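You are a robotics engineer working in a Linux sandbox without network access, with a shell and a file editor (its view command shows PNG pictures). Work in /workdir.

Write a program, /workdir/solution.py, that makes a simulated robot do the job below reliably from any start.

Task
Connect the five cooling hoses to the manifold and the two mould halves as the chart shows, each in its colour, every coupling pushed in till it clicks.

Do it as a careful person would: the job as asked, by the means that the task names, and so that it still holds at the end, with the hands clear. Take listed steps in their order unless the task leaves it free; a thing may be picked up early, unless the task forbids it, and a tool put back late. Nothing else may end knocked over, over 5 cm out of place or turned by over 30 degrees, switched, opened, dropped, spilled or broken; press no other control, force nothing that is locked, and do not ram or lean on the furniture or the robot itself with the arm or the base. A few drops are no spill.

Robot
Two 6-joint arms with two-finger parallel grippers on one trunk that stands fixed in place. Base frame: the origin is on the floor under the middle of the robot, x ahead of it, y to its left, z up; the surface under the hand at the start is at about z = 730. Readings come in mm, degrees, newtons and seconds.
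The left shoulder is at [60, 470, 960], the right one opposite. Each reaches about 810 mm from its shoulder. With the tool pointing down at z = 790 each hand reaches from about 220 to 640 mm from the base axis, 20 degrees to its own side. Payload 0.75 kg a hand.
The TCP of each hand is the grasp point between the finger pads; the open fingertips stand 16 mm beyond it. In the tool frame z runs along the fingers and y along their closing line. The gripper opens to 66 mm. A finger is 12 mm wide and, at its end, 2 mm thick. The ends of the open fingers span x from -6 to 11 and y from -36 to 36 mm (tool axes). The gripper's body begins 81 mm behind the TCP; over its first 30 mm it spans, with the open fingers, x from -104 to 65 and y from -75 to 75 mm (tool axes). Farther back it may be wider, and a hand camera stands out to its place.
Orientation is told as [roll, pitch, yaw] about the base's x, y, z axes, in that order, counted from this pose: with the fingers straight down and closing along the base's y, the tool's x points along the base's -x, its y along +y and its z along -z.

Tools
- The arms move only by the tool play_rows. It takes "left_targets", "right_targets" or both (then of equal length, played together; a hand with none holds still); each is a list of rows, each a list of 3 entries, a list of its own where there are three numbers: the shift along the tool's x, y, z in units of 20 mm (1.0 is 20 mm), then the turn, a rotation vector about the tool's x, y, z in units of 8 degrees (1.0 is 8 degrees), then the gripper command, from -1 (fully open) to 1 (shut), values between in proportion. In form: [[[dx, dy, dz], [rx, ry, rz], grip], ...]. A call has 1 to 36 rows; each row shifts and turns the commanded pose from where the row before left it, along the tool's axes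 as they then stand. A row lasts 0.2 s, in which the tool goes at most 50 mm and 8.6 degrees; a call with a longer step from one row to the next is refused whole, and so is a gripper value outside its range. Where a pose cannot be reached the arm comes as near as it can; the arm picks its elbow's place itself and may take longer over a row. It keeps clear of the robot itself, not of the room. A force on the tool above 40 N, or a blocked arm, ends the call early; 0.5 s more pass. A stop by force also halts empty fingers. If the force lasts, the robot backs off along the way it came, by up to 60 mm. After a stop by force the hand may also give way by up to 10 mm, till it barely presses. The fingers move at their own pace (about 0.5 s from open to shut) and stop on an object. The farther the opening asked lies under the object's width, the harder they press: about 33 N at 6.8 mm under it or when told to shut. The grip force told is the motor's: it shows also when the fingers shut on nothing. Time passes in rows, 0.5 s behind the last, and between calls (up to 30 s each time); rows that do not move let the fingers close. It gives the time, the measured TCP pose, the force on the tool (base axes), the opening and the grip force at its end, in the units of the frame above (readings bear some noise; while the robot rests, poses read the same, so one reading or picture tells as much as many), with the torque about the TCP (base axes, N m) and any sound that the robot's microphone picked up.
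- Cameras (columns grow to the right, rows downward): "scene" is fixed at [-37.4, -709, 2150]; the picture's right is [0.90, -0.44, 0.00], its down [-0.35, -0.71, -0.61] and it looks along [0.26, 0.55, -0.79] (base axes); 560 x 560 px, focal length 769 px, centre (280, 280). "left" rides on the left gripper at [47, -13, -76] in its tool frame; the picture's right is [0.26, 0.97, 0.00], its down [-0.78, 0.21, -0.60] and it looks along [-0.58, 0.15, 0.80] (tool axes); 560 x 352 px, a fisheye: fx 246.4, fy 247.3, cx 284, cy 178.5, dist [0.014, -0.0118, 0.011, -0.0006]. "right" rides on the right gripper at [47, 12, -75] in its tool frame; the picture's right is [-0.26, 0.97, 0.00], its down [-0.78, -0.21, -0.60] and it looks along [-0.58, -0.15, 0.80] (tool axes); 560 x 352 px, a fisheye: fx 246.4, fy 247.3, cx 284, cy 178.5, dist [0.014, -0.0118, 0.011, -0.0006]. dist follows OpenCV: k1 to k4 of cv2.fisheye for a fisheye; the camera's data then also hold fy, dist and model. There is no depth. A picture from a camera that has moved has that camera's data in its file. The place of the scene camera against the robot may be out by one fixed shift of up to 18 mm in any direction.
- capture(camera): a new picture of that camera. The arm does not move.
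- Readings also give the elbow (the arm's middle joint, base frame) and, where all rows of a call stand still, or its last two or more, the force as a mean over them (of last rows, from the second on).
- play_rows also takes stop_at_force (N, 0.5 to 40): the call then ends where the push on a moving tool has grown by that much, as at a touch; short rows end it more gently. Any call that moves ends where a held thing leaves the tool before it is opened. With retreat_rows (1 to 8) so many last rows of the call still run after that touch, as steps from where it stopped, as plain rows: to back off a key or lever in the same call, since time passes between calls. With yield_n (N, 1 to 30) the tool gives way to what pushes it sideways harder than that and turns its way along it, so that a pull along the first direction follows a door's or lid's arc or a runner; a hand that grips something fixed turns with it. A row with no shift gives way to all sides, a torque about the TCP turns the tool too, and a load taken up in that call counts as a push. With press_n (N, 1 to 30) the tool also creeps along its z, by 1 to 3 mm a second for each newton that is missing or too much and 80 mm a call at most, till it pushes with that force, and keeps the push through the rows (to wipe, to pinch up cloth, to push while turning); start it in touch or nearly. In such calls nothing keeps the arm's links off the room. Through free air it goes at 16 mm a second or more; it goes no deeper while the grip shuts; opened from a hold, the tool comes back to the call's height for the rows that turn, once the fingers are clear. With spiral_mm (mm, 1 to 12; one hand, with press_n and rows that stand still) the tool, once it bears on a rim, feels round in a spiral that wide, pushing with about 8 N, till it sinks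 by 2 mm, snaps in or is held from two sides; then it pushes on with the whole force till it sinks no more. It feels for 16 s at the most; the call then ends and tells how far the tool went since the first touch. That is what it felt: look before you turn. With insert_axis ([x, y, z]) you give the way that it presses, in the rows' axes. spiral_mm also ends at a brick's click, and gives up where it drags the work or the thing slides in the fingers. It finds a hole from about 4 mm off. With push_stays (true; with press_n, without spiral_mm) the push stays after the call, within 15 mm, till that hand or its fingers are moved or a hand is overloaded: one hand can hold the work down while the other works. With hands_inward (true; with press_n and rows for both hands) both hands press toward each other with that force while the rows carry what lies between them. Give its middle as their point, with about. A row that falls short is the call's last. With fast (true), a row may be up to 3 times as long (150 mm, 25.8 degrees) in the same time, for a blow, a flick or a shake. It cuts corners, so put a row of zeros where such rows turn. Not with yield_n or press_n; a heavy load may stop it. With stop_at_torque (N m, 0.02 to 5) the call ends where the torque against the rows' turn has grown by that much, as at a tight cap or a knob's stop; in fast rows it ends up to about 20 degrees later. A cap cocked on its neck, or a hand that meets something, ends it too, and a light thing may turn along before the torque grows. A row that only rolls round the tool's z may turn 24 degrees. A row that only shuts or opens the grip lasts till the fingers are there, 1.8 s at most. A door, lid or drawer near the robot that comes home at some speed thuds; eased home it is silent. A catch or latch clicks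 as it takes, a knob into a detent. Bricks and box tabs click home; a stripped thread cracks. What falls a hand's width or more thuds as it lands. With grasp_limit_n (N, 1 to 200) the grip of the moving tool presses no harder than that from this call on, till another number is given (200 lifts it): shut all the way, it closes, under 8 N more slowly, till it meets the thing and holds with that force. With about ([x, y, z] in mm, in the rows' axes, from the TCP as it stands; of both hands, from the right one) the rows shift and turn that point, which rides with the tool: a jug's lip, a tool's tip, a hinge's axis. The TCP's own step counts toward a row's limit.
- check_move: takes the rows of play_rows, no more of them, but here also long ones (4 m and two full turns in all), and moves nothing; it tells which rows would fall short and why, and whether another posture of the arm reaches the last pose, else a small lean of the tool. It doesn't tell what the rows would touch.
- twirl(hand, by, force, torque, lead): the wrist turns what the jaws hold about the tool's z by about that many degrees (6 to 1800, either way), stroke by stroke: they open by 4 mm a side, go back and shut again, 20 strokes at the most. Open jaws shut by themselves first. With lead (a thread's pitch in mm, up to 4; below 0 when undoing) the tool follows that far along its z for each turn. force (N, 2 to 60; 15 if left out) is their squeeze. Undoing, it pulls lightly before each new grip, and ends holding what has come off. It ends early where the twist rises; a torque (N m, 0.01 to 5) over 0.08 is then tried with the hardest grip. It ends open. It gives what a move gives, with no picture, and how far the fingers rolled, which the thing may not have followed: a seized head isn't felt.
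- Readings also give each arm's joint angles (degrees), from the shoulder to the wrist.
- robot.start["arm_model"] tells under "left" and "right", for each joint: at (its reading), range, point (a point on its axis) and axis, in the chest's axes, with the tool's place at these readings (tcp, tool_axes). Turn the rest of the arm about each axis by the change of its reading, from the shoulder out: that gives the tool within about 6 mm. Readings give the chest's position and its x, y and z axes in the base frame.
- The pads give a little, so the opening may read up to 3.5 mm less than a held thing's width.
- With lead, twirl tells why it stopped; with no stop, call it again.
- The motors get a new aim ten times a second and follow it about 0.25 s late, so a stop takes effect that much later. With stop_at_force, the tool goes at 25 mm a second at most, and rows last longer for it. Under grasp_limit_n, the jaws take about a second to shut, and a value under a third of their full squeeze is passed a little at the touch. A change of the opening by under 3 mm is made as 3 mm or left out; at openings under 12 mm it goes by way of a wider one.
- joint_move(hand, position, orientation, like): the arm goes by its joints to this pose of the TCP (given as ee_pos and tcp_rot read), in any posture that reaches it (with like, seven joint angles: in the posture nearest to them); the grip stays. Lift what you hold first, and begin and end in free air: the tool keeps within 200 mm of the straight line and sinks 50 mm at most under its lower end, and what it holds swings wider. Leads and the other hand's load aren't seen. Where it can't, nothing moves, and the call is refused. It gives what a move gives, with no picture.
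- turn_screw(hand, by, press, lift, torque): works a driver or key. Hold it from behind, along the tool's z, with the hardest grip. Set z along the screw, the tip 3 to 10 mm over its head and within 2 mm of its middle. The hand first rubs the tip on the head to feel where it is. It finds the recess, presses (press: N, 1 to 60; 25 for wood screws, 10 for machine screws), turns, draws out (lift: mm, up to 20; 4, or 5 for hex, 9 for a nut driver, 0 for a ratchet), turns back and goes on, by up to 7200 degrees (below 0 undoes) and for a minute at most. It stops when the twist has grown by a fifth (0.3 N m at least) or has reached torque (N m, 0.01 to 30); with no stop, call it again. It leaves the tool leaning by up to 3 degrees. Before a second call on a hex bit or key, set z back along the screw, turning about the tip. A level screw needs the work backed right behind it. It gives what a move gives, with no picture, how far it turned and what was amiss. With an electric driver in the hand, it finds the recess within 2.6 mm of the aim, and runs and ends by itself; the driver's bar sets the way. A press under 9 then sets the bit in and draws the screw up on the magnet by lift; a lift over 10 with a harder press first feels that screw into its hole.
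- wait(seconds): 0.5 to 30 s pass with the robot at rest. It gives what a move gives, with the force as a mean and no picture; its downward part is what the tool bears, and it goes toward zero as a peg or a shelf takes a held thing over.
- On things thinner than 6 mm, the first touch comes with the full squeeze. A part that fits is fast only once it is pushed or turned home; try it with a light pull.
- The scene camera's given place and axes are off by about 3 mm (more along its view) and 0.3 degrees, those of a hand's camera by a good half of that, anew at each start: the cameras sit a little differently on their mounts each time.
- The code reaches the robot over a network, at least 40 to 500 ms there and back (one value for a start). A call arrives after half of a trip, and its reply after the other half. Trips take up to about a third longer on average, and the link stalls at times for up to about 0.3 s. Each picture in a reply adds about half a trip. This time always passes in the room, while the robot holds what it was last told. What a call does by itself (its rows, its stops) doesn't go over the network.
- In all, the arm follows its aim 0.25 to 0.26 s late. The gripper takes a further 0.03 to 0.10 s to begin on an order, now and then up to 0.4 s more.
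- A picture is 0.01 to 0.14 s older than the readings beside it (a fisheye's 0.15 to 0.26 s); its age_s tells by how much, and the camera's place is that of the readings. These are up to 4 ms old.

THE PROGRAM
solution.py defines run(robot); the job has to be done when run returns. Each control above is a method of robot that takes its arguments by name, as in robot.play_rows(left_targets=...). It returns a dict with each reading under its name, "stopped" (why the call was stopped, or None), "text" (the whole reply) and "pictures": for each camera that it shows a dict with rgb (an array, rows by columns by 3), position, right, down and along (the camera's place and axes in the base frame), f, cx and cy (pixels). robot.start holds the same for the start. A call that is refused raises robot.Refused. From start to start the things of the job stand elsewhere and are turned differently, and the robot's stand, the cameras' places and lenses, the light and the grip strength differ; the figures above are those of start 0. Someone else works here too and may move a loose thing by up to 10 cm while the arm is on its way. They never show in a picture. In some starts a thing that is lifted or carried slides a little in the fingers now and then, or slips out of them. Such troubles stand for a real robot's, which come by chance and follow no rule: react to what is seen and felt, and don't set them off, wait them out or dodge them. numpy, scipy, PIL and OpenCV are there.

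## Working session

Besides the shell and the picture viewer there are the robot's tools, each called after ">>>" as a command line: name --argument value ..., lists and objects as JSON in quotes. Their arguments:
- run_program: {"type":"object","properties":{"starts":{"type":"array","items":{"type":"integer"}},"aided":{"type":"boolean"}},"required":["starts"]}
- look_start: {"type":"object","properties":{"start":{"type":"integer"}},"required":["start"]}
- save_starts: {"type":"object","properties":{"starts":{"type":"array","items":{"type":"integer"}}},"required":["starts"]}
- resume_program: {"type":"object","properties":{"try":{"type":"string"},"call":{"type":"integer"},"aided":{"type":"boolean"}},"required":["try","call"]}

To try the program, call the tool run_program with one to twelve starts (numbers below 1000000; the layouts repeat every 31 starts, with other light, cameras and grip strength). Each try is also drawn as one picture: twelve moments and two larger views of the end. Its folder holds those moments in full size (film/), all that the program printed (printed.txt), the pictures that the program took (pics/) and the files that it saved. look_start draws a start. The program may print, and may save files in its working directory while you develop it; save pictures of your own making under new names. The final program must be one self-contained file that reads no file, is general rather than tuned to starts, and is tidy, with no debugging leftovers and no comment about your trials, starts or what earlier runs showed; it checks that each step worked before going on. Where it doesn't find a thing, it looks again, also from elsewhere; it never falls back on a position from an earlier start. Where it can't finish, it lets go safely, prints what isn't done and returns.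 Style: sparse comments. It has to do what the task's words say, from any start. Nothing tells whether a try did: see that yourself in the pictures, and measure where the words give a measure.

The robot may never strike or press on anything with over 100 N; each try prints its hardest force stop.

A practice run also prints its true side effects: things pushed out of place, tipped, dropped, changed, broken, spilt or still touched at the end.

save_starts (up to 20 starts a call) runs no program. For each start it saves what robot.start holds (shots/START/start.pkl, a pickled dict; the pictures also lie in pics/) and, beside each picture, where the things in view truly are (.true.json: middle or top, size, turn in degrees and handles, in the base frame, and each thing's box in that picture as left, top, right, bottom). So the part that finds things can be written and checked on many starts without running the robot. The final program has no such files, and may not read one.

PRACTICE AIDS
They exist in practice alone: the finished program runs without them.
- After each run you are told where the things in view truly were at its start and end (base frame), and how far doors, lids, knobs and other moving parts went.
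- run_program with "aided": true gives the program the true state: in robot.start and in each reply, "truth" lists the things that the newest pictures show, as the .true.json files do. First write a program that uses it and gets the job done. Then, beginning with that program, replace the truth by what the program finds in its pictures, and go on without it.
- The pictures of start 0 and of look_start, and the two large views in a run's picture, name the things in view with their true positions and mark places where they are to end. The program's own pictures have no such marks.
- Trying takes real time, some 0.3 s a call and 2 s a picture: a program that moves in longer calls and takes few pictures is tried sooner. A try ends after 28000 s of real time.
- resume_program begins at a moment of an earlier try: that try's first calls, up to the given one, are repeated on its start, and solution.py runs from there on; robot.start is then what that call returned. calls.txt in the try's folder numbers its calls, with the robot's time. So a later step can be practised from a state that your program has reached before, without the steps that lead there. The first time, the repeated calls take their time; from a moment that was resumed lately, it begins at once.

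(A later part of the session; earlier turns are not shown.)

```bash
cd /workdir && cat src/e_see.py
```

```text
# ---------------------------------------------------------------- couplings

@dataclass(eq=False)
class Coupling:
    colour: str
    centre: np.ndarray
    axis: np.ndarray
    match: float = 1.
    socket: str = None

    def at(self, along):
        return self.centre + np.multiply.outer(along, self.axis)

    def echoes(self, other):
        """Whether this is only another coupling, taken to be at a wrong depth."""
        gap = self.centre - other.centre
        return norm(gap) < 13 or norm(gap) < 32 and gap[2] > 7

    def is_near(self, other, distance, degrees):
        return norm(self.centre - other.centre) < distance and self.axis @ other.axis > np.cos(np.radians(degrees))


def seated_in(socket, colour):
    return Coupling(colour, SOCKETS[socket] - SEATED * AHEAD, AHEAD, socket=socket)


class CouplingFit:
    """Fits the outline of a coupling to the pixels around a guess, in one picture or several."""
    # From the tip back: the ends along the axis, the radius, and whether it is brass.
    PARTS = ((12, 24, 4, 1), (-12, 12, 8, 0), (-24, -12, 5.5, 1), (-60, -24, 4, 0))

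    def __init__(self, views, guess, margin=10., blur=1., between_fingers=False):
        self.guess = guess
        own = COLOURS.index(guess.colour)
        rows = [np.zeros((0, 10))]
        for view in views:
            distance = norm(guess.centre - view.p)
            pixel = distance / view.f[0]
            stride = max(1, int(blur / pixel))
            ends = view.project(guess.at([-32 - margin, 26 + margin]))
            low = np.maximum(ends.min(0) - (9 + margin) / pixel, 0).astype(int)
            high = np.maximum(ends.max(0) + (9 + margin) / pixel, 0).astype(int)
            window = np.s_[low[1]:high[1]:stride, low[0]:high[0]:stride]
            rays, maps = view.rays(view.grid[window].reshape(-1, 2)), view.maps[window].reshape(-1, 3)
            seen, plain, free = maps[:, [own, BRASS]], view.plain[window].reshape(-1, 3), view.free[window].ravel()
            if between_fingers:
                free = np.maximum(free, ramp(seen.max(1), .7, 1))
            covered = np.delete(maps * plain, [own, BRASS], 1).max(1)
            weight = free * np.maximum(plain[:, own], seen[:, 1]) * (1 - .9 * covered)
            weight = weight * (view.depth[window].ravel() > distance - 12) * (stride * pixel) ** 2 * min(1, 260 / distance) ** 2
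            s, t, _ = self._polar(view.p, rays, guess.centre, guess.axis)
            keep = (weight > 0) & (t < 9 + margin) & (s > -32 - margin) & (s < 30 + margin)
            rows.append(np.c_[np.tile(view.p, (len(rays), 1)), rays, seen, weight, np.full(len(rays), pixel)][keep])
        rows = np.vstack(rows)
        self.origins, self.rays, self.seen = rows[:, :3], rows[:, 3:6], rows[:, 6:8]
        self.weight, self.blur = rows[:, 8], np.hypot(rows[:, 9], blur)
        self.mix = np.ones((2, 2)) if own == BRASS else np.eye(2)

    @staticmethod
    def _polar(origins, rays, centre, axis):
        """Where rays pass an axis: how far along it, how far off it, and the cosine between them."""
        offset, cosine = origins - centre, rays @ axis
        sine2 = np.maximum(1 - cosine ** 2, .02)
        along = (offset @ axis - cosine * (offset * rays).sum(-1)) / sine2
        return along, np.abs((offset * cross(rays, axis)).sum(-1)) / np.sqrt(sine2), cosine

    def _draw(self, centre, axis, blur):
        s, t, cosine = self._polar(self.origins, self.rays, centre, axis)
        sine = np.sqrt(np.maximum(1 - cosine ** 2, .02))
        covers = []
        for back, front, radius, _ in self.PARTS:
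            inside = np.minimum(s - back, front - s) * sine + np.sqrt(np.maximum(radius ** 2 - t ** 2, 0)) * np.abs(cosine)
            covers.append(ramp(radius - t, -blur, blur) * ramp(inside, -blur, blur))
        covers = np.array(covers)
        clear = 1 - covers + 1e-6
        before = np.where(cosine < 0, np.cumprod(clear, 0), np.cumprod(clear[::-1], 0)[::-1]) / clear
        return covers * before, s, t

    def _misses(self, centre, axis, blur):
        shown = self._draw(centre, axis, blur)[0]
        drawn = np.c_[shown[1] + shown[3], shown[0] + shown[2]] @ self.mix
        return ((drawn - self.seen) * np.sqrt(self.weight)[:, None]).ravel()

    def solve(self, spread, turn_spread, axes=np.eye(3)):
        """The best fit, held to the guess by spreads along the given axes and in yaw and rise."""
        guess = self.guess
        side = unit(cross(axes[:, 2], guess.axis))
        turns = np.radians([side, cross(guess.axis, side)])
        prior, steps = np.diag(2 / np.r_[spread, turn_spread] ** 2), np.array([.3, .3, .3, 1, 1])

        def placed(x):
            return guess.centre + axes @ x[:3], unit(guess.axis + x[3:] @ turns)

        x = np.zeros(5)
        for widen in (3, 1.2, 0):
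            for _ in range(8):
                misses = self._misses(*placed(x), self.blur + widen)
                J = np.array([self._misses(*placed(x + step), self.blur + widen) - misses for step in np.diag(steps)]).T / steps
                change = np.linalg.solve(J.T @ J + prior, J.T @ misses + prior @ x)
                x = x - np.clip(change, -15 * steps, 15 * steps)
                if np.abs(change / steps).max() < .4 + widen / 2:
                    break
        centre, axis = placed(x)
        return replace(guess, centre=centre, axis=axis, match=self.match(centre, axis))

    def match(self, centre, axis):
        """From 0 to 1: how well the tip, the wide sleeve, the ferrule and the hose are all there."""
        (tip, sleeve, ferrule, hose), s, t = self._draw(centre, axis, self.blur)
        own, brass = self.seen.T
        beyond = (1 - tip - sleeve) * ramp(s, 25, 28) * ramp(t, 5, 3)

        def share(part, there, prior):
            part = part ** 2 * self.weight
            return (part @ there + 6 * prior) / (part.sum() + 6)

        self.shares = [share(tip, brass, .5) / .65, share(sleeve * (t > 4.5), own, .4) / .75, share(ferrule, brass, .4) / .55,
                       share(hose * (s > -36), own, .6) / .75, share(beyond, 1 - .7 * own, .8) / .95]
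        return float(np.prod(np.minimum(self.shares, 1) ** [1, 2, 1, 1, 1]) + .01 * np.sum(self.shares))


# ---------------------------------------------------------------- the hoses on the table

@dataclass(eq=False)
class Hose:
    """A hose's line runs from its first end to its second, which is missing where it is not seen."""
    ends: list
    line: np.ndarray
    sure: bool = True

    @property
    def colour(self):
        return self.ends[0].colour

    def loose_ends(self):
        return [end for end in self.ends if not end.socket]

    def sockets(self):
        return [end.socket for end in self.ends if end.socket]


class Survey:
    """Several pictures fused into a grid that tells how likely each colour is at each place."""
    LOW, STEP, SHAPE = np.array([-312, -730, 4]), np.array([3, 3, 4]), (130, 315, 27)
    STRIDE = 10.

    def __init__(self, views):
        self.views = views
        self.margins = {}
        points = (np.indices(self.SHAPE).reshape(3, -1).T * self.STEP + self.LOW).astype(np.float32)
        total, weight = np.zeros((2, len(points), 3), np.float32)
        for view in views:
            local = (points - view.p.astype(np.float32)) @ view.R.astype(np.float32)
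            pixels, distance = view.pixels(local), norm(local)
            sight = (sample(view.depth, pixels) > distance - 4) * np.minimum(1, 260 / distance) ** 2
            loose = view.maps * view.plain
            known = view.free[..., None] * view.plain * (1 - .8 * np.minimum(loose.sum(2, keepdims=True) - loose, 1))
            total += sample(view.maps * known, pixels) * sight[:, None]
            weight += sample(known, pixels) * sight[:, None]
        self.grid = ((total + .08 * .3) / (weight + .08)).T.reshape(3, *self.SHAPE)
        self.grid[:, block_distance(points).reshape(self.SHAPE) < 0] = 0

    def at(self, channel, points):
        index = (points - self.LOW) / self.STEP
        index[..., 2] = index[..., 2].clip(0, self.SHAPE[2] - 1)
        return ndi.map_coordinates(self.grid[channel], np.moveaxis(index, -1, 0), order=1, cval=.3)

    def couplings(self, colour):
        """Loose couplings of a colour, the best match first."""
        own = COLOURS.index(colour)
        places = np.argwhere(self.grid[own, :, :, 1:7] > .55) * self.STEP + self.LOW + 4 * UP
        places = places[box_distance(places, *KEEP_OUT[0]) > 0]
        axes = heading(np.arange(0, 180, 15))
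        sides = cross(UP, axes)

        def there(channel, s, t):
            return self.at(channel, places[:, None] + s * axes + t * sides)

        wide = np.minimum(there(own, 6, 6) + there(own, -6, 6), there(own, 6, -6) + there(own, -6, -6)) / 2
        ending = 1 - .7 * np.minimum(there(own, 32, 0), there(own, -32, 0))
        scores = wide * ending * np.sqrt((there(BRASS, 17, 0) + .05) * (there(BRASS, -17, 0) + .05))
        best, axes = scores.max(1) * (1 - places[:, 2] / 150), axes[scores.argmax(1)]
        found = []
        self.tried = []
        for _ in range(10 if len(places) else 0):
            n = best.argmax()
            if best[n] < .12:
                break
            fits = [CouplingFit(self.views, Coupling(colour, places[n], way * axes[n]), blur=1.5).solve([8, 8, 8], [20, 12])
                    for way in (1, -1)]
            fit = max(fits, key=lambda fit: fit.match)
            self.tried.append((best[n], places[n], fit, min(f.match for f in fits)))
            best[(norm(places[:, :2] - places[n, :2]) < 12) | (fit.match > .7) & (norm(places[:, :2] - fit.centre[:2]) < 14)] = 0
            found.append(fit)
        found.sort(key=lambda fit: -fit.match)
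        return [fit for n, fit in enumerate(found)
                if fit.match > .25 and fit.centre[2] < 34 and not any(fit.echoes(better) for better in found[:n])]

    def trace(self, start, others):
        """Follows a hose for its length from a coupling. Gives cost and line to each other coupling, and to None."""
        own, count = COLOURS.index(start.colour), round(HOSE_LENGTH[start.colour] / self.STRIDE)
        turns = np.array(list(product((0, -5, 5, -12, 12, -23, 23), (0, -8, 8, -20, 20))), float)
        bending = (turns ** 2).sum(1) / 350
        places = start.at(-HALF_COUPLING)[None]
        angles, costs = np.array([[yaw_of(-start.axis), rise_of(-start.axis)]]), np.zeros(1)
        lines = places[:, None]
        best = {}
        for step in range(1, count + 3):
            parent = np.repeat(np.arange(len(places)), len(turns))
            angles = (angles[:, None] + turns).reshape(-1, 2)
            ahead = places[parent] + self.STRIDE * heading(*angles.T)
            ahead[:, 2] = np.maximum(ahead[:, 2], HOSE_RADIUS)
            moves = ahead - places[parent]
            angles[:, 1] = rise_of(moves)
            there = (self.at(own, ahead) + self.at(own, ahead - moves / 2)) / 2
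            costs = (costs[:, None] + bending).ravel() - 1.5 * np.log(.03 + .97 * there) + np.minimum(ahead[:, 2], 40) / 300
            order = np.argsort(costs)[:6000]
            cells = np.round(np.c_[ahead[order] / [2.5, 2.5, 4], angles[order] / [10, 16]]).astype(np.int64)
            keep = order[np.sort(np.unique(cells @ (1000 ** np.arange(5)), return_index=True)[1])[:500]]
            places, angles, costs = ahead[keep], angles[keep], costs[keep]
            lines = np.concatenate([lines[parent[keep]], places[:, None]], 1)
            if step == count:
                best[None] = costs[0], lines[0]
            for other in others if step >= count - 2 else ():
                gap = other.at(-HALF_COUPLING) - places
                along = gap @ other.axis
                astray = norm(gap - along[:, None] * other.axis)
                excess = (step - count) * self.STRIDE + along
                total = (costs * count / step + (astray / 3) ** 2 + (along / 8) ** 2 + (excess / 7) ** 2
                         + 15 * (1 - heading(*angles.T) @ other.axis))
                if total.min() < best.get(other, [np.inf])[0]:
                    best[other] = total.min(), lines[total.argmin()]
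        return best

    def hoses(self, colour, plugged, earlier):
        """The hoses of a colour: the pairing of couplings that their lines and the earlier hoses bear out best."""
        hoses, ends, count = [], [], 0
        for _, *sockets in (link for link in CHART if link[0] == colour):
            seated = [seated_in(socket, colour) for socket in sockets if socket in plugged]
            if len(seated) == 2:
                hoses.append(Hose(seated, self.trace(seated[0], seated[1:])[seated[1]][1]))
            else:
                ends, count = ends + seated, count + 1
        if not count:
            return hoses
        ends += self.couplings(colour)[:2 * count + 1 - len(ends)]
        traces = {end: self.trace(end, [other for other in ends if other is not end]) for end in ends}
        before = [end for hose in earlier for end in hose.loose_ends() if end.colour == colour]
        unmoved = {end for end in ends if any(end.is_near(old, 10, 20) for old in before)}
        costs = {Hose([end], traces[end][None][1]): traces[end][None][0] + 8 for end in ends}
        for a, b in combinations(ends, 2):
            if not b.socket:
                there, back = traces[a][b], traces[b][a]
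                hose = Hose([a, b], there[1] if there[0] < back[0] else back[1][::-1])
                costs[hose] = min(there[0], back[0]) - 6 * ({a, b} <= unmoved)
        options = []
        for choice in (choice for n in range(count + 1) for choice in combinations(costs, n)):
            used = [end for hose in choice for end in hose.ends]
            if len(set(used)) == len(used):
                unused = sum(500 if end.socket else 30 * end.match for end in ends if end not in used)
                options.append((sum(map(costs.get, choice)) + unused + 30 * (count - len(choice)), choice))
        options.sort(key=lambda option: option[0])
        self.margins[colour] = [round(o[0]) for o in options[:3]]
        for hose in options[0][1]:
            hose.sure = all(hose in choice for cost, choice in options if cost < options[0][0] + 5)
        return hoses + list(options[0][1])
```

```bash
cd /workdir && cat src/f_plan.py
```

```text
# ---------------------------------------------------------------- planning grasps

def box_points(low, high, spacing=16):
    return np.array(list(product(*[np.linspace(a, b, int((b - a) / spacing) + 2) for a, b in zip(low, high)])))


FINE_FINGER = np.array([np.interp(np.arange(-FINGER_TIP, 78, 6), -FINGER[:, 0], column) for column in FINGER.T]).T
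HAND_BODY = np.vstack([box_points((-24, -75, -79), (24, 75, -78)), box_points((-33, -75, -101), (33, 75, -100)),
                       box_points((42, -30, -95), (66, 30, -65)), box_points((-104, -35, -91), (-60, 35, -90))])


def hand_points(opening):
    return np.vstack([finger_points(opening, FINE_FINGER)[:, :, [0, 1, 4, 5, 8, 9]].reshape(-1, 3), HAND_BODY])


def room_clearance(arm, pose, points):
    """How far the hand's points keep from all that is fixed, less a margin that grows toward the wrist."""
    p, R = tool_frame(pose)
    places = points @ R.T + p
    distances = [block_distance(places), box_distance(arm.calibration.to_base(places, R)[0], *ROBOT_STAND)]
    distances += [box_distance(places, *box) for box in KEEP_OUT]
    return (np.min(distances, 0) - .05 * norm(points - HELD_POINT)).min()


def feasible(arm, poses, opening):
    """Whether the hand can follow the poses without a limit, a wrist flip or a knock."""
    if min(map(arm.spare_reach, poses)) < 10:
        return False
    q = arm.joints(poses[0])
    path = np.array([q] + arm.path(poses[1:], poses[0], q))
    if not all(map(arm.chain.within_limits, path)) or np.abs(np.diff(path, axis=0)).max() > np.radians(30):
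        return False
    points = hand_points(opening)
    return all(arm.spare_reach(pose) > 10 and room_clearance(arm, pose, points) > 1
               for a, b in zip(poses, poses[1:]) for pose in np.linspace(a, b, 4))


def backed_off(pose, distance):
    return moved(pose, -distance * tool_frame(pose)[1][:, 2])


def at_height(pose, height):
    return np.r_[pose[:2], height, pose[3:]]


def hose_balls(hoses, held=None, around=None):
    """Middles and radii of balls that fill the hoses, but for the stretch of one that is to be grasped."""
    balls = [np.zeros((0, 4))]
    for hose in hoses:
        line = ndi.zoom(hose.line, (3, 1), order=1)
        own = [np.c_[line, np.full(len(line), HOSE_RADIUS)]]
        own += [np.c_[end.at(np.arange(-20, 21, 5)), [5, 5, 7, 8, 8, 8, 7, 4, 4]] for end in hose.ends]
        own = np.vstack(own)
        balls.append(own[norm(own[:, :3] - around) > 40] if hose is held else own)
    return np.vstack(balls)


def ball_clearance(pose, opening, balls):
    """How far the balls keep from the space that the finger ends sweep."""
    p, R = tool_frame(pose)
    x, y, z = ((balls[:, :3] - p) @ R).T
    outside = np.c_[np.abs(x) - 6 - .3 * np.clip(FINGER_TIP - z, 0, 40), np.abs(y) - opening / 2 - 2, z - FINGER_TIP]
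    return np.min(norm(np.maximum(outside, 0)) + np.minimum(outside.max(1), 0) - balls[:, 3], initial=30)


@dataclass(eq=False)
class Grasp:
    """A way to take a coupling or, with no coupling given, a stretch of hose."""
    arm: Arm
    colour: str
    middle: np.ndarray
    axis: np.ndarray
    pitch: float
    roll: float
    opening: float
    coupling: Coupling = None
    cost: float = 0.
    turns: int = 0

    @property
    def radius(self):
        return SLEEVE_RADIUS if self.coupling else HOSE_RADIUS

    def pose(self):
        """The pose in which the shut fingers just reach what the thing lies on."""
        pose = np.r_[self.middle, yaw_of(self.axis) + 360 * self.turns, self.pitch + rise_of(self.axis), self.roll]
        p, R = tool_frame(pose)
        lowest = (finger_points(2 * self.radius, FINGER[:1]) @ R[2] + p[2]).min()
        floor = self.middle[2] - (SLEEVE_RADIUS if self.coupling else HOSE_RADIUS + 4)
        return backed_off(pose, ((floor if floor > 5 else 0) - lowest) / -R[2, 2])

    def way_in(self):
        pose = self.pose()
        return [at_height(backed_off(pose, 55), TRAVEL_HEIGHT), backed_off(pose, 55), pose]

    def way_out(self):
        pose = self.pose()
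        lifted = backed_off(pose, 30)
        return [lifted, np.r_[min(lifted[0], -85), lifted[1], max(CARRY_HEIGHT, lifted[2]), pose[3], self.pitch, 0]]

    def moved_to(self, coupling):
        way = np.sign(self.axis @ self.coupling.axis)
        grasp = replace(self, middle=coupling.at((self.middle - self.coupling.centre) @ self.coupling.axis),
                        axis=way * coupling.axis, coupling=coupling)
        return grasp.turned_near(self.pose()[3])

    def turned_near(self, yaw):
        return replace(self, turns=round((yaw - yaw_of(self.axis)) / 360))


def rated_grasps(arms, colour, middle, axis, coupling, balls, pitches, rolls, failures):
    """Grasps at one place that keep clear of the room and the other hoses, each with a cost."""
    balls = balls[norm(balls[:, :3] - middle) < 80]
    for pitch, roll in product(pitches, rolls) if arms else ():
        grasp = Grasp(arms[0], colour, middle, axis, pitch, roll, 0, coupling)
        pose, rated = grasp.pose(), []
        for play in (7, 4.5, 2.5):
            opening = 2 * (grasp.radius + play)
            hoses = ball_clearance(pose, opening, balls)
            room = room_clearance(arms[0], pose, hand_points(opening)) if hoses > -2 else 0
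            if room > 1:
                rated.append((8 / play + 6 * ramp(hoses, 5, -2) ** 2 + 4 * ramp(room, 7, 1) ** 2, opening))
        for arm in arms if rated else ():
            cost, opening = min(rated)
            cost += (roll / 11) ** 2 + 3 * ramp(arm.spare_reach(pose), 70, 10)
            cost += sum(2 + 2 * (old.arm is arm) + (old.roll == roll) for old in failures if norm(old.middle - middle) < 20)
            if arm.spare_reach(pose) > 10:
                yield replace(grasp, arm=arm, opening=opening, cost=cost)


def plugging_pose(arm, socket, pitch):
    """The pose at a socket, rolled about its axis to spare the arm's reach and keep the wrist bent, and its cost."""
    def strain(pose):
        bend = np.degrees(abs(arm.joints(moved(pose, -30 * AHEAD))[4]))
        return 8 * ramp(arm.spare_reach(pose), 120, 10) ** 2 + 3 * ramp(bend, 20, 0) + (pose[5] / 25) ** 2
    pose = min((np.r_[SOCKETS[socket] - 17 * AHEAD, 0, pitch, roll] for roll in range(-32, 33, 8)), key=strain)
    return pose, strain(pose)


def way_to_socket(grasp, socket):
    """Poses from the grasp to the socket. The hand turns early, so that the hose bows away from the mould."""
    lifted, high = grasp.way_out()
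    seated = plugging_pose(grasp.arm, socket, grasp.pitch)[0]
    front = at_height(moved(seated, -55 * AHEAD), CARRY_HEIGHT)
    midway = high + (front - high) * [.4, .4, .4, .65, .4, .4]
    return [lifted, high, midway, front, seated]


def plan_plugging(arms, hoses, hose, end, socket, failures):
    """The best grasp with which a coupling can be carried into a socket, or None."""
    balls = hose_balls(hoses, hose, end.centre)
    first = hose.ends[0].socket
    usual_yaw = 70 * np.sign(SOCKETS[socket][1] - SOCKETS[first][1]) if first else 0
    pitches, rolls, grasps = (20, 26, 33), (0, 7, -7, 14, -14, 20, -20), []
    strains = {(arm, pitch): plugging_pose(arm, socket, pitch) for arm in arms for pitch in pitches}
    able = [arm for arm in arms if arm.spare_reach(strains[arm, pitches[-1]][0]) > 15]
    for along in (-4, -8, 0):
        for grasp in rated_grasps(able, end.colour, end.at(along), end.axis, end, balls, pitches, rolls, failures):
            grasp.cost += abs(along + 4) / 3 + (grasp.pitch - 20) / 5 + strains[grasp.arm, grasp.pitch][1]
            if grasp.cost < 18:
                grasps.append(grasp.turned_near(usual_yaw))
    for grasp in sorted(grasps, key=lambda grasp: grasp.cost)[:40]:
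        if feasible(grasp.arm, grasp.way_in() + way_to_socket(grasp, socket), 16):
            return grasp
    return None


def finished_loop(colour, sockets):
    """Roughly where a hose runs once both its ends are plugged, seen from above."""
    a, b = (SOCKETS[socket][:2] - [SEATED + HALF_COUPLING, 0] for socket in sockets)
    depth, bulge = .52 * HOSE_LENGTH[colour], unit(a - b) * (230 - norm(a - b)) / 3
    t = np.linspace(0, 1, 50)[:, None]
    return a * (1 - t) ** 2 * (1 + 2 * t) + b * t ** 2 * (3 - 2 * t) + 3 * t * (1 - t) * ((1 - 2 * t) * bulge - [depth, 0])


class Shift:
    """Plans how to lay an end of a hose where it lies clear and can be plugged from."""

    def __init__(self, arms, hoses, hose, which, socket, failures):
        self.arms, self.hoses, self.hose, self.socket, self.failures = arms, hoses, hose, socket, failures
        self.line = hose.line[::-1] if which else hose.line
        self.end = hose.ends[which] if which < len(hose.ends) else None
        self.tethered = bool(hose.sockets())

    def grasps(self, survey):
        """Grasps on the coupling or on the hose behind it, each with the way and the distance to the coupling."""
        line, colour = self.line, self.hose.colour
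        seen = survey.at(COLOURS.index(colour), line.copy()) > .6
        places = [(self.end.at(-4), self.end.axis, 4, self.end)] if self.end else []
        places += [(line[n], unit(line[n - 2] - line[n + 2]), HALF_COUPLING + n * Survey.STRIDE, None)
                   for n in range(2, len(line) - 8, 2) if seen[n - 1:n + 2].all()][:9]
        options = []
        for (middle, toward, ahead, coupling), way in product(places, (1, -1)):
            balls = hose_balls(self.hoses, self.hose, middle)
            grasps = list(rated_grasps(self.arms, colour, middle, way * toward, coupling, balls, (0, 20), (0, 13, -13, 26, -26), self.failures))
            for grasp in sorted(grasps, key=lambda grasp: grasp.cost)[:4]:
                options.append((grasp.cost + ahead / 25, grasp.turned_near(0), toward, ahead))
        return [option[1:] for option in sorted(options, key=lambda option: option[0])]

    def places(self, grasp, toward, ahead, drawn):
        """Where the grasped point may go and by how much it turns, the best first."""
        options = np.mgrid[-240:-50:15, -640:140:15, -120:121:15].reshape(3, -1).T.astype(float)
        points, turns = options[:, :2], options[:, 2]
        axes = heading(yaw_of(toward) + turns)[:, :2]
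        centres = points + ahead * axes
        now, far = grasp.middle[:2], self.line[-1, :2]
        chords, length = norm(far - points), HOSE_LENGTH[self.hose.colour] + HALF_COUPLING - ahead
        pushed = np.maximum(norm(far - now) - chords, 0)
        bend_now, bends = wrap(yaw_of(toward) - yaw_of(now - far)), wrap(yaw_of(axes) - yaw_of(points - far))
        others = cKDTree(hose_balls([hose for hose in self.hoses if hose is not self.hose])[:, :2])
        room = np.min([others.query(centres + along * axes)[0] for along in (-20, 0, 20)], 0)
        forward = np.maximum(((points - drawn[:2]) * axes).sum(1), 0)
        costs = (norm(points - drawn[:2]) / 50 + np.abs(turns) / 40 + (pushed / 60) ** 2 + forward * ahead / 3000
                 + np.abs(centres[:, 1] - SOCKETS[self.socket][1]) / 300
                 + ((bends - bends.clip(*sorted((0, bend_now)))) / 25) ** 2
                 + 9 * ramp(room, 30 + ahead / 8, 6) ** 2 + 2 * ramp(others.query(points)[0], 22, 6))
        for place in [now + ahead * toward[:2]] + [old.middle[:2] for old in self.failures]:
            costs += 5 * ramp(norm(centres - place), 45, 20)
        if self.tethered:
            costs += 10 * np.maximum(chords - max(length - 25, norm(far - now)), 0)
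        else:
            slid = far + pushed[:, None] * unit(far - self.line[-4, :2])
            costs += np.maximum(box_distance(slid, *TABLE_TOP) - max(box_distance(far, *TABLE_TOP), 0), 0) / 4
        costs += np.maximum(box_distance(centres, *LAY_DOWN), 0)
        return options[np.argsort(costs)[:min(250, np.sum(costs < 25))]]

    def can_plug(self, end):
        def can(arm, turn):
            grasp = Grasp(arm, end.colour, end.centre, heading(yaw_of(end.axis) + turn), 26, 0, 16, end).turned_near(0)
            return arm.spare_reach(grasp.pose()) > 30 and feasible(arm, grasp.way_in() + way_to_socket(grasp, self.socket), 16)
        return any(can(arm, -15) and can(arm, 15) for arm in self.arms)

    def way_back(self, grasp, toward, ahead):
        """Poses that lift the end and draw it back along its hose, out from where it lies."""
        lifted, high = grasp.way_out()
        drawn = moved(high, -heading(yaw_of(toward)) * np.clip(ahead - 30, 0, 130 if self.line[:, 0].max() > 0 else 40))
        drawn[:2] = drawn[:2].clip(np.add(TABLE_TOP[0], 15), np.subtract(TABLE_TOP[1], (70, 15)))
        return [lifted, drawn]

    def plan(self, survey):
        """A grasp and the poses to follow with it, or None."""
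        grasps = (option for option in self.grasps(survey) if feasible(option[0].arm, option[0].way_in(), option[0].opening))
        second_best = None
        for grasp, toward, ahead in islice(grasps, 6):
            lifted, drawn = self.way_back(grasp, toward, ahead)
            for place in self.places(grasp, toward, ahead, drawn):
                axis = heading(yaw_of(toward) + place[2])
                useful = self.can_plug(Coupling(grasp.colour, np.r_[place[:2], SLEEVE_RADIUS] + ahead * axis, axis))
                over = np.r_[place[:2], drawn[2], drawn[3] + place[2], drawn[4:]]
                way = [lifted, drawn, over, at_height(over, 30)]
                if (useful or not second_best) and feasible(grasp.arm, grasp.way_in() + way, 16):
                    second_best = grasp, way
                    if useful:
                        return grasp, way
        return second_best
```

```bash
cd /workdir && cat src/g_act.py src/h_job.py src/y_log.py src/z_run.py
```

```text
# ---------------------------------------------------------------- handling the hoses

def sighted(view, grasp):
    """The grasp, moved to where a close picture shows the thing."""
    if grasp.coupling:
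        guess = grasp.coupling
        if guess.centre[2] < 14 and abs(rise_of(guess.axis)) < 8:
            guess = replace(guess, centre=np.r_[guess.centre[:2], SLEEVE_RADIUS], axis=heading(yaw_of(guess.axis)))
        seen = CouplingFit([view], guess).solve([5, 5, 2], [8, 3])
        pr('hover', seen.centre, seen.centre - grasp.coupling.centre, '%.0f %.0f m %.2f' % (yaw_of(seen.axis), rise_of(seen.axis), seen.match), truth_near(seen.centre))
        if seen.match > .4 and seen.is_near(grasp.coupling, 14, 20):
            return grasp.moved_to(seen)
    else:
        offsets = np.outer(np.arange(-14, 14.1, .5), unit(cross(UP, grasp.axis)))
        strips = grasp.middle + offsets[:, None] + np.outer(np.arange(-12, 13, 3), grasp.axis)
        shown = sample(view.maps, view.project(strips))[..., COLOURS.index(grasp.colour)].mean(1)
        shown = ndi.gaussian_filter1d(shown, 5, mode='constant')
        best = np.argmax(shown - norm(offsets) / 60)
        pr('hover hose', offsets[best], '%.2f' % shown[best])
        if shown[best] > .45:
            return replace(grasp, middle=grasp.middle + offsets[best])
    raise Setback('it is not where it was')


def pick(rig, grasp):
    """Looks at the thing from close by, lowers the fingers round it and shuts them. Gives the grasp as made."""
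    arm, other = grasp.arm, rig.other(grasp.arm)
    above, hover, _ = grasp.way_in()
    arm.grip = 1 - grasp.opening / 33
    rig.swing({arm: above, other: PARKED[other.side]})
    rig.move(arm, hover, rest=2)
    for _ in range(2):
        grasp = sighted(rig.look(arm), grasp)
        rig.move(arm, backed_off(grasp.pose(), 24), rest=2)
    pose = grasp.pose()
    rig.settle(arm, backed_off(pose, 22))
    for distance, allowed in ((6, 4.5), (-2.5, 7 + abs(grasp.roll) / 8)):
        goal = backed_off(pose, distance)
        rig.move(arm, goal, free=False, pace=5)
        pr('down', (arm.pose() - goal), arm.force)
        if arm.pose()[2] > goal[2] + allowed:
            raise Setback('the fingers came down on something')
    rig.jaws(arm, 0 if grasp.coupling else 3)
    pr('shut', arm.opening, arm.pose() - pose, arm.force)
    if not -3.6 < arm.opening - 2 * grasp.radius < 1:
        raise Setback('the fingers did not shut on it')
    arm.laden = True
    return grasp


def lower(rig, arm):
    """Lowers a hand by steps, till the fingers are on the table or on what lies there."""
    pose = arm.pose()
    for height in (22, 15, 9):
        rig.move(arm, at_height(pose, height), free=False, pace=8)
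        if arm.pose()[2] > height + 4:
            return


def let_go(rig, arm):
    """Opens the fingers and draws the hand up out of the hoses."""
    rig.jaws(arm, max(25, arm.opening))
    arm.laden = False
    clear = backed_off(arm.pose(), 45)
    rig.move(arm, clear, at_height(clear, max(clear[2], TRAVEL_HEIGHT)), pace=14)


class Plugging:
    """Brings the coupling in a hand into a socket by sight and pushes it home."""
    NUDGES = ((0, 0), (0, 0), (0, 2.5), (0, -2.5), (2.5, 0), (-2.5, 0), (0, 4.5), (0, -4.5))

    def __init__(self, rig, grasp, socket):
        self.rig, self.arm, self.socket = rig, grasp.arm, socket
        self.way = way_to_socket(grasp, socket)
        p, R = tool_frame(grasp.pose())
        self.held = self.taken = replace(grasp.coupling, centre=(grasp.coupling.centre - p) @ R, axis=grasp.coupling.axis @ R)
        self.tip_error = np.zeros(3)

    def tip(self):
        p, R = tool_frame(self.arm.pose())
        return p + R @ (self.held.at(HALF_COUPLING) + self.tip_error) - SOCKETS[self.socket]

    def pose_for(self, *tip):
        """The hand's pose with the coupling along the socket's axis and its tip so far from the mouth."""
        R = tool_frame(self.way[-1])[1]
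        R = rot(cross(R @ self.held.axis, AHEAD)) @ R
        return pose_of(SOCKETS[self.socket] + tip - R @ (self.held.at(HALF_COUPLING) + self.tip_error), R)

    def look(self):
        """Sees how the coupling sits in the fingers. Tells whether the socket was seen too."""
        if self.arm.opening < 11:
            raise Setback('the coupling slipped out')
        view = self.rig.look(self.arm)
        p, R = view.tool
        guess = replace(self.taken, centre=p + R @ self.taken.centre, axis=R @ self.taken.axis)
        seen = CouplingFit([view], guess, blur=.6, between_fingers=True).solve([2, 1.5, .25], [1, .3], R)
        self.held = replace(seen, centre=(seen.centre - p) @ R, axis=seen.axis @ R)
        pr('held', self.held.centre, 'from', self.taken.centre, 'ang', np.degrees(np.arcsin(self.held.axis[1:])), 'm %.2f' % seen.match, view.sockets, 'now', self.tip(), truth_near(seen.centre))
        if seen.match < .2:
            raise Setback('the coupling is not seen in the fingers')
        return self.socket in view.sockets

    def line_up(self):
        for n, tip in enumerate(((-24, 0, -4), (-16, 0, -7), (-24, 0, -9), (-30, 5, -2), (-20, -5, -8))):
            self.rig.move(self.arm, self.pose_for(*tip), rest=2)
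            if self.look() and n:
                break
        else:
            raise Setback('the socket is not seen')
        if room_clearance(self.arm, self.pose_for(4, 0, 0), hand_points(15)) < 0:
            raise Setback('the coupling sits too deep in the fingers')

    def press(self, pose, forces):
        """Pushes harder by steps, till the coupling clicks."""
        for force in forces:
            if self.rig.clicked or self.arm.force[0] < -34:
                return
            self.rig.move(self.arm, np.r_[self.arm.pose()[0] + 1, pose[1:]], free=False, force=force * AHEAD)
            pr('push', force, self.tip(), self.arm.force)

    def enter(self, across):
        """Tells whether the tip found the socket's mouth."""
        rig, arm = self.rig, self.arm
        rig.move(arm, self.pose_for(-8, *across))
        for depth in (-6, -4.5, -3.5):
            rig.move(arm, self.pose_for(depth, *across))
            pr('near', self.tip())
            if depth > -6 and norm(self.tip()[1:] - across) < .7:
                break
        pose = self.pose_for(3, *across)
        rig.move(arm, pose, free=False, pace=2)
        pr('touch', self.tip(), arm.force)
        self.press(pose, (4, 9, 14))
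        entered = self.tip()[0] >= 4 or rig.clicked
        if entered:
            self.press(pose, (19, 23, 26))
        return entered

    def press_on_ferrule(self):
        """Takes the coupling behind its sleeve, where it cannot slide, and pushes harder. Tells whether it was home before."""
        rig, arm = self.rig, self.arm
        rig.move(arm, arm.pose(), free=False)
        rig.jaws(arm, 23)
        arm.laden = False
        guess = Coupling(self.held.colour, SOCKETS[self.socket] - 20 * AHEAD, AHEAD)
        seen = CouplingFit([rig.look(arm, self.socket)], guess, blur=.6, between_fingers=True).solve([4, 1, .3], [2, 1])
        pr('in socket', seen.centre - SOCKETS[self.socket], 'm %.2f' % seen.match, truth_near(seen.centre))
        if seen.match < .2:
            raise Setback('the coupling fell out of the socket')
        pose = np.r_[seen.at(-21), self.pose_for(0, 0, 0)[3:]]
        rig.move(arm, pose, pace=6)
        rig.settle(arm, pose)
        rig.jaws(arm, 0)
        pr('ferrule', arm.opening, arm.pose() - pose)
        arm.laden = True
        self.press(np.r_[0, SOCKETS[self.socket][1:], pose[3:]], (8, 16, 22, 26, 30, 33))
        return seen.centre[0] > -SEATED - 2.5

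    def bears_pull(self):
        rig, arm = self.rig, self.arm
        rig.move(arm, arm.pose(), free=False)
        pose = arm.pose()
        rig.move(arm, moved(pose, -AHEAD), free=False, force=-7 * AHEAD)
        pr('pull', arm.pose() - pose, arm.force)
        holds = arm.pose()[0] > pose[0] - 3.5
        rig.move(arm, arm.pose(), free=False)
        return holds

    def find_mouth(self):
        for across in self.NUDGES:
            self.line_up()
            if self.enter(across):
                return
            # The tip met the face, which tells how far from the camera it truly is.
            sight = unit(self.held.at(HALF_COUPLING) - self.arm.camera)
            self.tip_error -= sight * np.clip(self.tip()[0] - 1, -4, 4) / (tool_frame(self.arm.pose())[1] @ sight)[0]
            self.rig.move(self.arm, self.pose_for(-10, 0, 0), pace=4)
        raise Setback('the coupling does not go in')

    def run(self):
        rig = self.rig
        rig.move(self.arm, *self.way[:-1], pace=12)
        rig.clicked, home = False, []
        try:
            self.find_mouth()
            while not rig.clicked and len(home) < 3:
                home.append(self.press_on_ferrule())
        except Setback:
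            if not rig.clicked:
                raise
        if not (rig.clicked or all(home[1:])) or not self.bears_pull():
            raise Setback('the coupling does not latch')
        rig.plugged.add(self.socket)
        self.arm.laden = False


# ---------------------------------------------------------------- the job

class Job:
    ROUNDS = 45

    def __init__(self, robot):
        self.rig = Rig(robot)
        self.plugged = self.rig.plugged
        self.hoses, self.failures = [], []
        self.survey = None
        self.vain_rounds = 0

    def find_mould(self):
        """Looks for the manifold's rings from several places, then shows the sockets to both hands."""
        rig = self.rig
        left, right = rig.arms
        for x, y, pitch in ((350, 220, 5), (300, 100, 5), (400, 320, 5), (280, 200, 25), (420, 120, 20), (300, 380, 20), (400, 20, 10)):
            rig.swing({left: np.array([x, y, 210, 0, pitch, 0.]), right: np.array([330, -300, 210, 0, 5, 0.])})
            rig.look(left)
            if rig.calibration.found:
                self.tour(SURVEY_STOPS[::-1])
                return

    def tour(self, stops):
        views = []
        for arm in self.rig.arms:
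            arm.grip = -1.
        for stop in stops:
            self.rig.swing(dict(zip(self.rig.arms, stop)))
            views += [self.rig.look(arm) for arm in self.rig.arms]
        return views

    def look_round(self):
        """Surveys the table, from other places after rounds that brought nothing."""
        aside = (0, 0, 35, -35)[self.vain_rounds % 4]
        self.survey = Survey(self.tour(SURVEY_STOPS + aside * np.array([0, 1, 0, -.25, 0, 0])))
        self.hoses = [hose for colour in COLOURS for hose in self.survey.hoses(colour, self.plugged, self.hoses)]
        show(self)

    def sockets_for(self, hose):
        """The sockets for a hose's first and second end."""
        links = [sockets for colour, *sockets in CHART if colour == hose.colour]
        if hose.sockets():
            return next(link for a, b in links for link in ([a, b], [b, a]) if link[0] == hose.ends[0].socket)
        links = [sockets for sockets in links if not self.plugged & set(sockets)]
        mates = [other for other in self.hoses if other.colour == hose.colour and other is not hose and not other.sockets()]
        sockets = links[-any(other.line[:, 1].mean() > hose.line[:, 1].mean() for other in mates)]
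        return sockets if hose.line[0, 1] > hose.line[-1, 1] else sockets[::-1]

    def try_plugging(self, hoses):
        """Plugs the end that is easiest to take, draws its hose out and leaves the fewest ends covered."""
        options = []
        for hose in hoses:
            sockets = self.sockets_for(hose)
            if hose.sockets() and not hose.sure:
                continue
            grasps = {n: plan_plugging(self.rig.arms, self.hoses, hose, end, sockets[n], self.failures)
                      for n, end in enumerate(hose.ends) if not end.socket}
            loop = finished_loop(hose.colour, sockets)
            covered = sum(ramp(norm(loop - end.centre[:2]).min(), 40, 20) for other in self.hoses if other is not hose for end in other.loose_ends())
            cost = 2.5 * covered + 3 * (None in grasps.values()) + 3 * (not hose.sure) + 6 * (len(hose.ends) < 2) - hose.line[:, 0].mean() / 40
            spans = [norm(hose.line[n - 1] - SOCKETS[sockets[n]]) for n in (0, 1)]
            pr('  option', hose.colour, [(sockets[n], g and (g.arm.side, round(float(g.cost), 1))) for n, g in grasps.items()], 'covers %.1f cost %.1f' % (covered, cost), np.array(spans))
            options += [(cost + grasp.cost + (max(spans) - spans[n]) / 25, grasp, sockets[n]) for n, grasp in grasps.items() if grasp]
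        if options:
            _, grasp, socket = min(options, key=lambda option: option[0])
            pr('PLUG', grasp.colour, socket, grasp.arm.side, grasp.pose(), grasp.opening, tag('plug' + socket))
            self.failures.append(grasp)
            Plugging(self.rig, pick(self.rig, grasp), socket).run()
            self.failures.pop()
            self.vain_rounds = 0
        return bool(options)

    def try_shifting(self, hoses):
        """Lays an end that is hidden, hemmed in or out of reach at a better place."""
        for hose in hoses:
            which = 1 if hose.sockets() or len(hose.ends) < 2 else int(hose.line[-1, 0] > hose.line[0, 0]) ^ self.vain_rounds // 3 % 2
            plan = Shift(self.rig.arms, self.hoses, hose, which, self.sockets_for(hose)[which], self.failures).plan(self.survey)
            if plan:
                grasp, way = plan
                pr('SHIFT', hose.colour, which, grasp.arm.side, grasp.coupling is not None, grasp.pose(), grasp.opening, 'by', way[1], 'to', way[-1], tag('shift'))
                self.failures.append(grasp)
                pick(self.rig, grasp)
                self.rig.move(grasp.arm, *way, pace=10)
                lower(self.rig, grasp.arm)
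                grasp.arm.laden = False
                return True
        return False

    def step(self):
        """Finishes a hose that is begun and frees those caught behind the sockets' face, before it begins another."""
        self.vain_rounds += 1
        unfinished = [hose for hose in self.hoses if len(hose.sockets()) < 2]
        begun = [hose for hose in unfinished if hose.sockets()]
        urgent = begun + [hose for hose in unfinished if hose.line[:, 0].max() > 5] if self.vain_rounds % 5 else []
        return self.try_plugging(begun) or self.try_shifting(urgent) or self.try_plugging(unfinished) or self.try_shifting(unfinished)

    def clear_hands(self):
        """Lays down what a hand still holds, and lifts both hands clear."""
        for arm in self.rig.arms:
            if arm.laden:
                with suppress(Setback):
                    pose = arm.pose()
                    back = np.r_[min(pose[0], -110), pose[1:4], 20, 0]
                    self.rig.move(arm, moved(pose, (back[0] - pose[0]) / 3 * AHEAD), back, at_height(back, 30), pace=8, free=False)
                    lower(self.rig, arm)
            for _ in range(3):
                if arm.laden or arm.pose()[2] < TRAVEL_HEIGHT - 25:
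                    with suppress(Setback):
                        let_go(self.rig, arm)

    def work(self):
        for _ in range(self.ROUNDS):
            try:
                if not self.rig.calibration.found:
                    self.find_mould()
                    continue
                tag('survey')
                self.look_round()
                if len(self.plugged) == len(SOCKETS):
                    return
                self.step()
            except Setback as setback:
                print('Setback:', setback)
                pr('SETBACK', setback)
            self.clear_hands()
# ---- development only
import pickle, sys, time, traceback, copy
np.set_printoptions(linewidth=200, suppress=True, precision=1)
LOG = []; OUT = []; STATE = {}; RESUME = None
def pr(*a):
    if not OUT: OUT.append(open('out.txt', 'w'))
    print(STATE.get('n', 0), *a, file=OUT[0], flush=True)
class Spy:
    def __init__(s, robot):
        s.r = robot; s.start = RESUME['start'] if RESUME else robot.start; s.Refused = robot.Refused
        STATE['n'] = RESUME['base'] if RESUME else 0
        LOG.append(('start', {}, s.start, dict(base=STATE['n'], cal=RESUME and RESUME['cal'])))
    def __getattr__(s, name):
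        def f(**k):
            o = getattr(s.r, name)(**k); STATE['n'] += 1
            job = STATE['job']; rig = job.rig
            if 'truth' in o and name == 'capture': STATE['truth'] = o['truth']
            o2 = dict(o); o2.pop('text', None)
            if name == 'capture':
                o2['pictures'] = {c: {**d, 'rgb': cv2.imencode('.png', d['rgb'])[1]} for c, d in o['pictures'].items()}
            elif o['stopped'] or o.get('heard'): pr('   **', o['stopped'], o.get('heard'))
            STATE['reply'] = o if name != 'capture' else STATE.get('reply')
            LOG.append((name, k if name == 'capture' else {n: len(v) if isinstance(v, list) else v for n, v in k.items()}, o2,
                        dict(tag=STATE.get('tag'), cal=copy.deepcopy({n: v for n, v in vars(rig.calibration).items() if n != 'chains'}), job=dict(plugged=copy.copy(job.plugged), vain_rounds=job.vain_rounds),
                             arms={a.side: dict(lean=a.lean, goal=a.goal, aim=a.aim, sag=a.sag, grip=a.grip, laden=a.laden, camera=a.camera) for a in rig.arms})))
            if STATE['n'] % 100 == 0: save()
            return o
        return f
def save(): pickle.dump(LOG, open('log.pkl', 'wb'))
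def begin(robot):
    job = STATE['job'] = Job(Spy(robot))
    if RESUME:
        vars(job.rig.calibration).update(copy.deepcopy(RESUME['cal'])); vars(job).update(RESUME['job'] or {}); job.rig.plugged = job.plugged
        for a in job.rig.arms: vars(a).update(RESUME['arms'][a.side])
    return job
def truth_near(p):
    cal = STATE['job'].rig.calibration
    T = [((np.array(t['centre']) - cal.x[:3]) @ rot(UP * cal.x[3]), t['tilt'], t['centre']) for t in STATE.get('truth') or [] if t['name'].endswith('coupling')]
    if T:
        t = min(T, key=lambda t: norm(t[0] - p)); return 'TRUE %s tilt %s' % (t[0] - p, t[1])
    return ''
def tag(name):
    STATE['k'] = STATE.get('k', 0) + (name == 'survey'); STATE['tag'] = '%s_%d' % (name, STATE['k'])
    return 'cpu %.0f' % time.process_time()
def show(job):
    sv = job.survey
    pr('survey', STATE['k'], sv.margins, 'cpu %.0f' % time.process_time())
    for h in job.hoses:
        if len(h.sockets()) < 2: pr('  ', h.colour, h.sure, *['%s %.0f m%.2f' % (e.socket or e.centre, yaw_of(e.axis), e.match) for e in h.ends], h.line[-1] if len(h.ends) < 2 else '')
    out = []
    for c, *ss in CHART:
        for s in ss:
            if s in job.plugged:
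                f = CouplingFit(sv.views, seated_in(s, c), blur=1.5).solve([3, 3, 3], [2, 2]); out.append('%s %s %.2f' % (s, f.centre - SOCKETS[s], f.match))
    if out: pr('   seated', *out)
    g = np.moveaxis(sv.grid[..., :2].max(-1), 0, -1); k = 3
    im = np.clip(g @ np.array([[0, 0, 255], [255, 60, 0], [0, 255, 255]], np.float32), 0, 255).astype(np.uint8)
    im = cv2.resize(im[::-1, ::-1], None, fx=k, fy=k)
    px = lambda p: np.int32((np.array(sv.SHAPE[:2]) - .5 - (p[..., :2] - sv.LOW[:2]) / 3) * k)[..., ::-1]
    for h in job.hoses:
        cv2.polylines(im, [px(h.line)], False, dict(red=(180, 180, 255), blue=(255, 220, 150), yellow=(255, 255, 255))[h.colour], 2 if len(h.sockets()) == 2 else 1)
        for a in h.ends: cv2.arrowedLine(im, tuple(px(a.at(-24))), tuple(px(a.at(24))), (255, 0, 255), 2)
    cv2.imwrite('top%02d.png' % STATE['k'], im)
def run(robot):
    job = begin(robot)
    try:
        job.work()
        pr('END', sorted(job.plugged))
    except Exception: pr(traceback.format_exc())
    finally: save()
```

```bash
cd /workdir && cat dev.py ed.py res.py sh.sh st.py tops.py t4.py; ls runs; ls runs/015_start22
```

```text
import glob,pickle,sys,time
for f in sorted(glob.glob('/workdir/src/[a-w]_*.py')): exec(compile(open(f).read(),f,'exec'))
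from mont import mont
np.set_printoptions(linewidth=200,suppress=True,precision=1)
def told(o,h): return np.array(o[h+'_ee_pos']),Rotation.from_euler('xyz',o[h+'_tcp_rot'],degrees=True).as_matrix()@TOOL_DOWN
def old_views(run):
    L=pickle.load(open(run+'/log.pkl','rb')); st=L[0][2]
    K={h:Chain(st['arm_model'][h],np.array(st['chest position'])) for h in SIDES}; cal=Calibration(K); out=[]
    for e in L:
        n,k,o=e[:3]
        if n!='capture': last=o; continue
        h=k['camera']
        if h=='scene': continue
        q=K[h].ik(*told(last,h),np.radians(np.array(last[h+'_joint angles'])[JOINTS]))
        v=View(o['pictures'][h],told(last,h),last[h+'_gripper_width']); v.rgb=o['pictures'][h]['rgb']; v.side=h; v.q=q; v.truth=o.get('truth')
        v.before=cal.place(v,h,q).project(cal.RINGS)
        v.seen=cal.observe(v,h,q); out.append(v)
    return cal,out
def overlay(v):
    im=v.rgb[...,::-1].copy(); cs,_=cv2.findContours(v.free.astype(np.uint8),cv2.RETR_LIST,cv2.CHAIN_APPROX_NONE); cv2.drawContours(im,cs,-1,(0,255,0),1)
    for m,s,p in v.rings(): cv2.circle(im,tuple(np.int32(m+.5)),int(s/2+3),dict(grey=(255,255,255),red=(0,0,255),blue=(255,0,0))[p],1)
    for n,u in zip(SOCKETS,v.project(Calibration.RINGS)): cv2.circle(im,tuple(np.int32(u+.5)),1,(0,255,0) if n in v.seen else (255,0,255),-1)
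    return im
def mapim(v):
    return np.clip(v.maps@np.array([[0,0,255],[255,60,0],[0,255,255]],np.float32),0,255).astype(np.uint8)
def load(run):
    L=pickle.load(open((run if '/' in run else 'runs/'+run)+'/log.pkl','rb'))
    for n,k,o,m in L:
        if n=='capture':
            for d in o['pictures'].values(): d['rgb']=cv2.imdecode(d['rgb'],1)
    return L
def views(run,upto=10**9):
    L=load(run); st=L[0][2]
    cal=Calibration({h:Chain(st['arm_model'][h],np.array(st['chest position'])) for h in SIDES}); arms={h:Arm(h,cal,st) for h in SIDES}; out=[]
    base=L[0][3].get('base',0)
    if L[0][3].get('cal'): vars(cal).update(L[0][3]['cal'])
    for i,(n,k,o,m) in enumerate(L[:upto]):
        if n!='capture':
            for a in arms.values(): a.read(o)
            continue
        a=arms[k['camera']]; d=o['pictures'][a.side]
        v=View(d,a.told,a.opening); v.rgb=d['rgb']; v.side=a.side; v.q=a.q; v.truth=o.get('truth'); v.call=i+base; v.meta=m; v.tag=m['tag']; v.lean=m['arms'][a.side]['lean']
        v.before=cal.place(v,a.side,a.q).project(cal.RINGS); v.plugged=m.get('job',{}).get('plugged',set()); v.sockets=v.seen=cal.observe(v,a.side,a.q,v.plugged); out.append(v)
    return cal,out
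def topview(sv,hoses=(),k=3):
    g=np.moveaxis(np.maximum(sv.grid[...,0],.0),0,-1)
    im=np.clip(g@np.array([[0,0,255],[255,60,0],[0,255,255]],np.float32),0,255).astype(np.uint8)
    im=cv2.resize(im[::-1,::-1],None,fx=k,fy=k)
    px=lambda p: np.int32((np.array(sv.SHAPE[:2])-.5-(p[...,:2]-sv.LOW[:2])/3)*k)[...,::-1]
    for h in hoses:
        col=dict(red=(180,180,255),blue=(255,220,150),yellow=(255,255,255))[h.colour]
        cv2.polylines(im,[px(h.line)],False,col,1)
        for a in h.ends: cv2.arrowedLine(im,tuple(px(a.at(-24))),tuple(px(a.at(24))),(255,0,255),1)
    return im
def pr(*a): print(*a)
def sub(f,a,b):
    f='/workdir/src/'+f; s=open(f).read(); assert s.count(a)==1,(f,a,s.count(a)); open(f,'w').write(s.replace(a,b))
def between(f,a,b,new):
    f='/workdir/src/'+f; s=open(f).read(); i=s.index(a); j=s.index(b,i) if b else len(s); open(f,'w').write(s[:i]+new+s[j:])
# usage: res.py run call experiment.py  -> solution.py that restores the rig's state at that call
exec(open('dev.py').read())
import base64,os,zlib
run,call,exp=sys.argv[1],int(sys.argv[2]),sys.argv[3]
L=load(run); st=L[0][2]
base=L[0][3].get('base',0); i=call-base
m=L[i][3]
if 'cal' in m: c=m['cal']
else:
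    cal,V=views(run,i+1); c={k:getattr(cal,k) for k in ('x','P','found','seen_at','sightings')}
    for h in SIDES: m['arms'][h].update(camera=[v for v in V if v.side==h][-1].mount[0],grip=-1. if L[i][2][h+'_gripper_width']>60 else 1. if L[i][2][h+'_finger_force']>20 else 1-L[i][2][h+'_gripper_width']/33)
last=[e[2] for e in L[:i+1] if e[0]!='capture'][-1]
start={**{k:v for k,v in last.items() if k not in('pictures','truth')},'arm_model':st['arm_model'],'chest position':st['chest position']}
S=dict(start=start,cal=c,arms=m['arms'],base=call,job=m.get('job'))
open('/tmp/exp.py','w').write('RESUME = pickle.loads(__import__("zlib").decompress(__import__("base64").b64decode(%r)))\n'%base64.b64encode(zlib.compress(pickle.dumps(S)))+open(exp).read())
os.system('sh mk.sh /tmp/exp.py')
# sh.sh run from to
awk -v a=$2 -v b=$3 '$1>=a && $1<=b' runs/$1/out.txt | grep -vE "^[0-9]+ +(option|red|blue|yellow|seated|survey)" | sed 's/; the commanded.*//;s/  */ /g;s/\[ /[/g' | cut -c1-190
import re,sys,glob
for r in sys.argv[1:]:
    print('==',r); cur=''
    for l in open('runs/%s/out.txt'%r):
        w=l.split()
        if len(w)<2: continue
        nums=lambda s:[float(x) for x in re.findall(r'-?\d+\.?\d*',s)]
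        if w[1]=='PLUG':
            if cur: print(cur)
            cur='%s %s %s %s:'%(w[0],w[2][0],w[3],w[4][0])
        elif w[1]=='touch': n=nums(l)[1:]; cur+=' |T(%.0f,%.0f,%.0f)'%tuple(n[:3])
        elif w[1]=='push': n=nums(l)[1:]; cur+=' %d:%.1f'%(n[0],n[1])
        elif w[1]=='ferrule': cur+=' F%.0f'%float(w[2])
        elif 'snap' in l: cur+=' SNAP'
        elif w[1]=='SETBACK' and cur: cur+=' !'+' '.join(w[-20:])[-130:].split(';')[0][-28:]; print(cur) if '|T' in cur else 0; cur=''
    print(cur)
import sys,cv2
from mont import mont
r=sys.argv[1]; ks=[int(a) for a in sys.argv[2:]]
mont([cv2.resize(cv2.imread('runs/%s/top%02d.png'%(r,k)),None,fx=.55,fy=.55,interpolation=cv2.INTER_AREA) for k in ks],3,'v/a.png',ks)
exec(open('dev.py').read())
def tag(n): return ''
def show(j): pass
class Done(Exception): pass
def pick(rig,g): raise Done
def mkjob(run,tg,k=0):
    cal,V=views(run); L=load(run); st=L[0][2]
    class R: start=st
    job=Job(R); vars(job.rig.calibration).update({k:v for k,v in vars(cal).items() if k!='chains'})
    S=[v.mind_blocks() for v in V if v.tag==tg]; job.plugged|=S[0].plugged if hasattr(S[0],'plugged') else set()
    job.survey=Survey(S); job.hoses=[h for c in COLOURS for h in job.survey.hoses(c,job.plugged,[])]
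    for h in job.hoses: pr('  ', h.colour, h.sure, *['%s %.0f m%.2f' % (e.socket or e.centre, yaw_of(e.axis), e.match) for e in h.ends], h.line[-1] if len(h.ends) < 2 else '')
    return job
if __name__=='__main__':
  ims=[]
  for a in sys.argv[1:]:
    job=mkjob(*a.split(':')); t=time.time()
    try: print(job.step())
    except Done: pass
    print('time',time.time()-t); ims.append(topview(job.survey,job.hoses))
  mont(ims,1,'v/a.png')
003_start1
004_start3
004_start4
004_start7
005_start1
006_start1
007_start1
008_start1
009_start4
010_start1
011_start0
011_start22
011_start7
012_start22
012_start7
013_start1
013_start7
014_start1
015_start0
015_start15
015_start22
015_start7
calls.txt
film
film.png
log.pkl
out.txt
pics
printed.txt
solution.py
top01.png
top02.png
top03.png
top04.png
top05.png
top06.png
top07.png
top08.png
top09.png
top10.png
top11.png
top12.png
top13.png
top14.png
top15.png
top18.png
top19.png
top20.png
top21.png
top22.png
top23.png
top24.png
top25.png
top26.png
top27.png
top28.png
top29.png
top30.png
top31.png
top32.png
top33.png
top34.png
top35.png
top36.png
top37.png
top38.png
top39.png
top40.png
top41.png
top42.png
top43.png
top44.png
```

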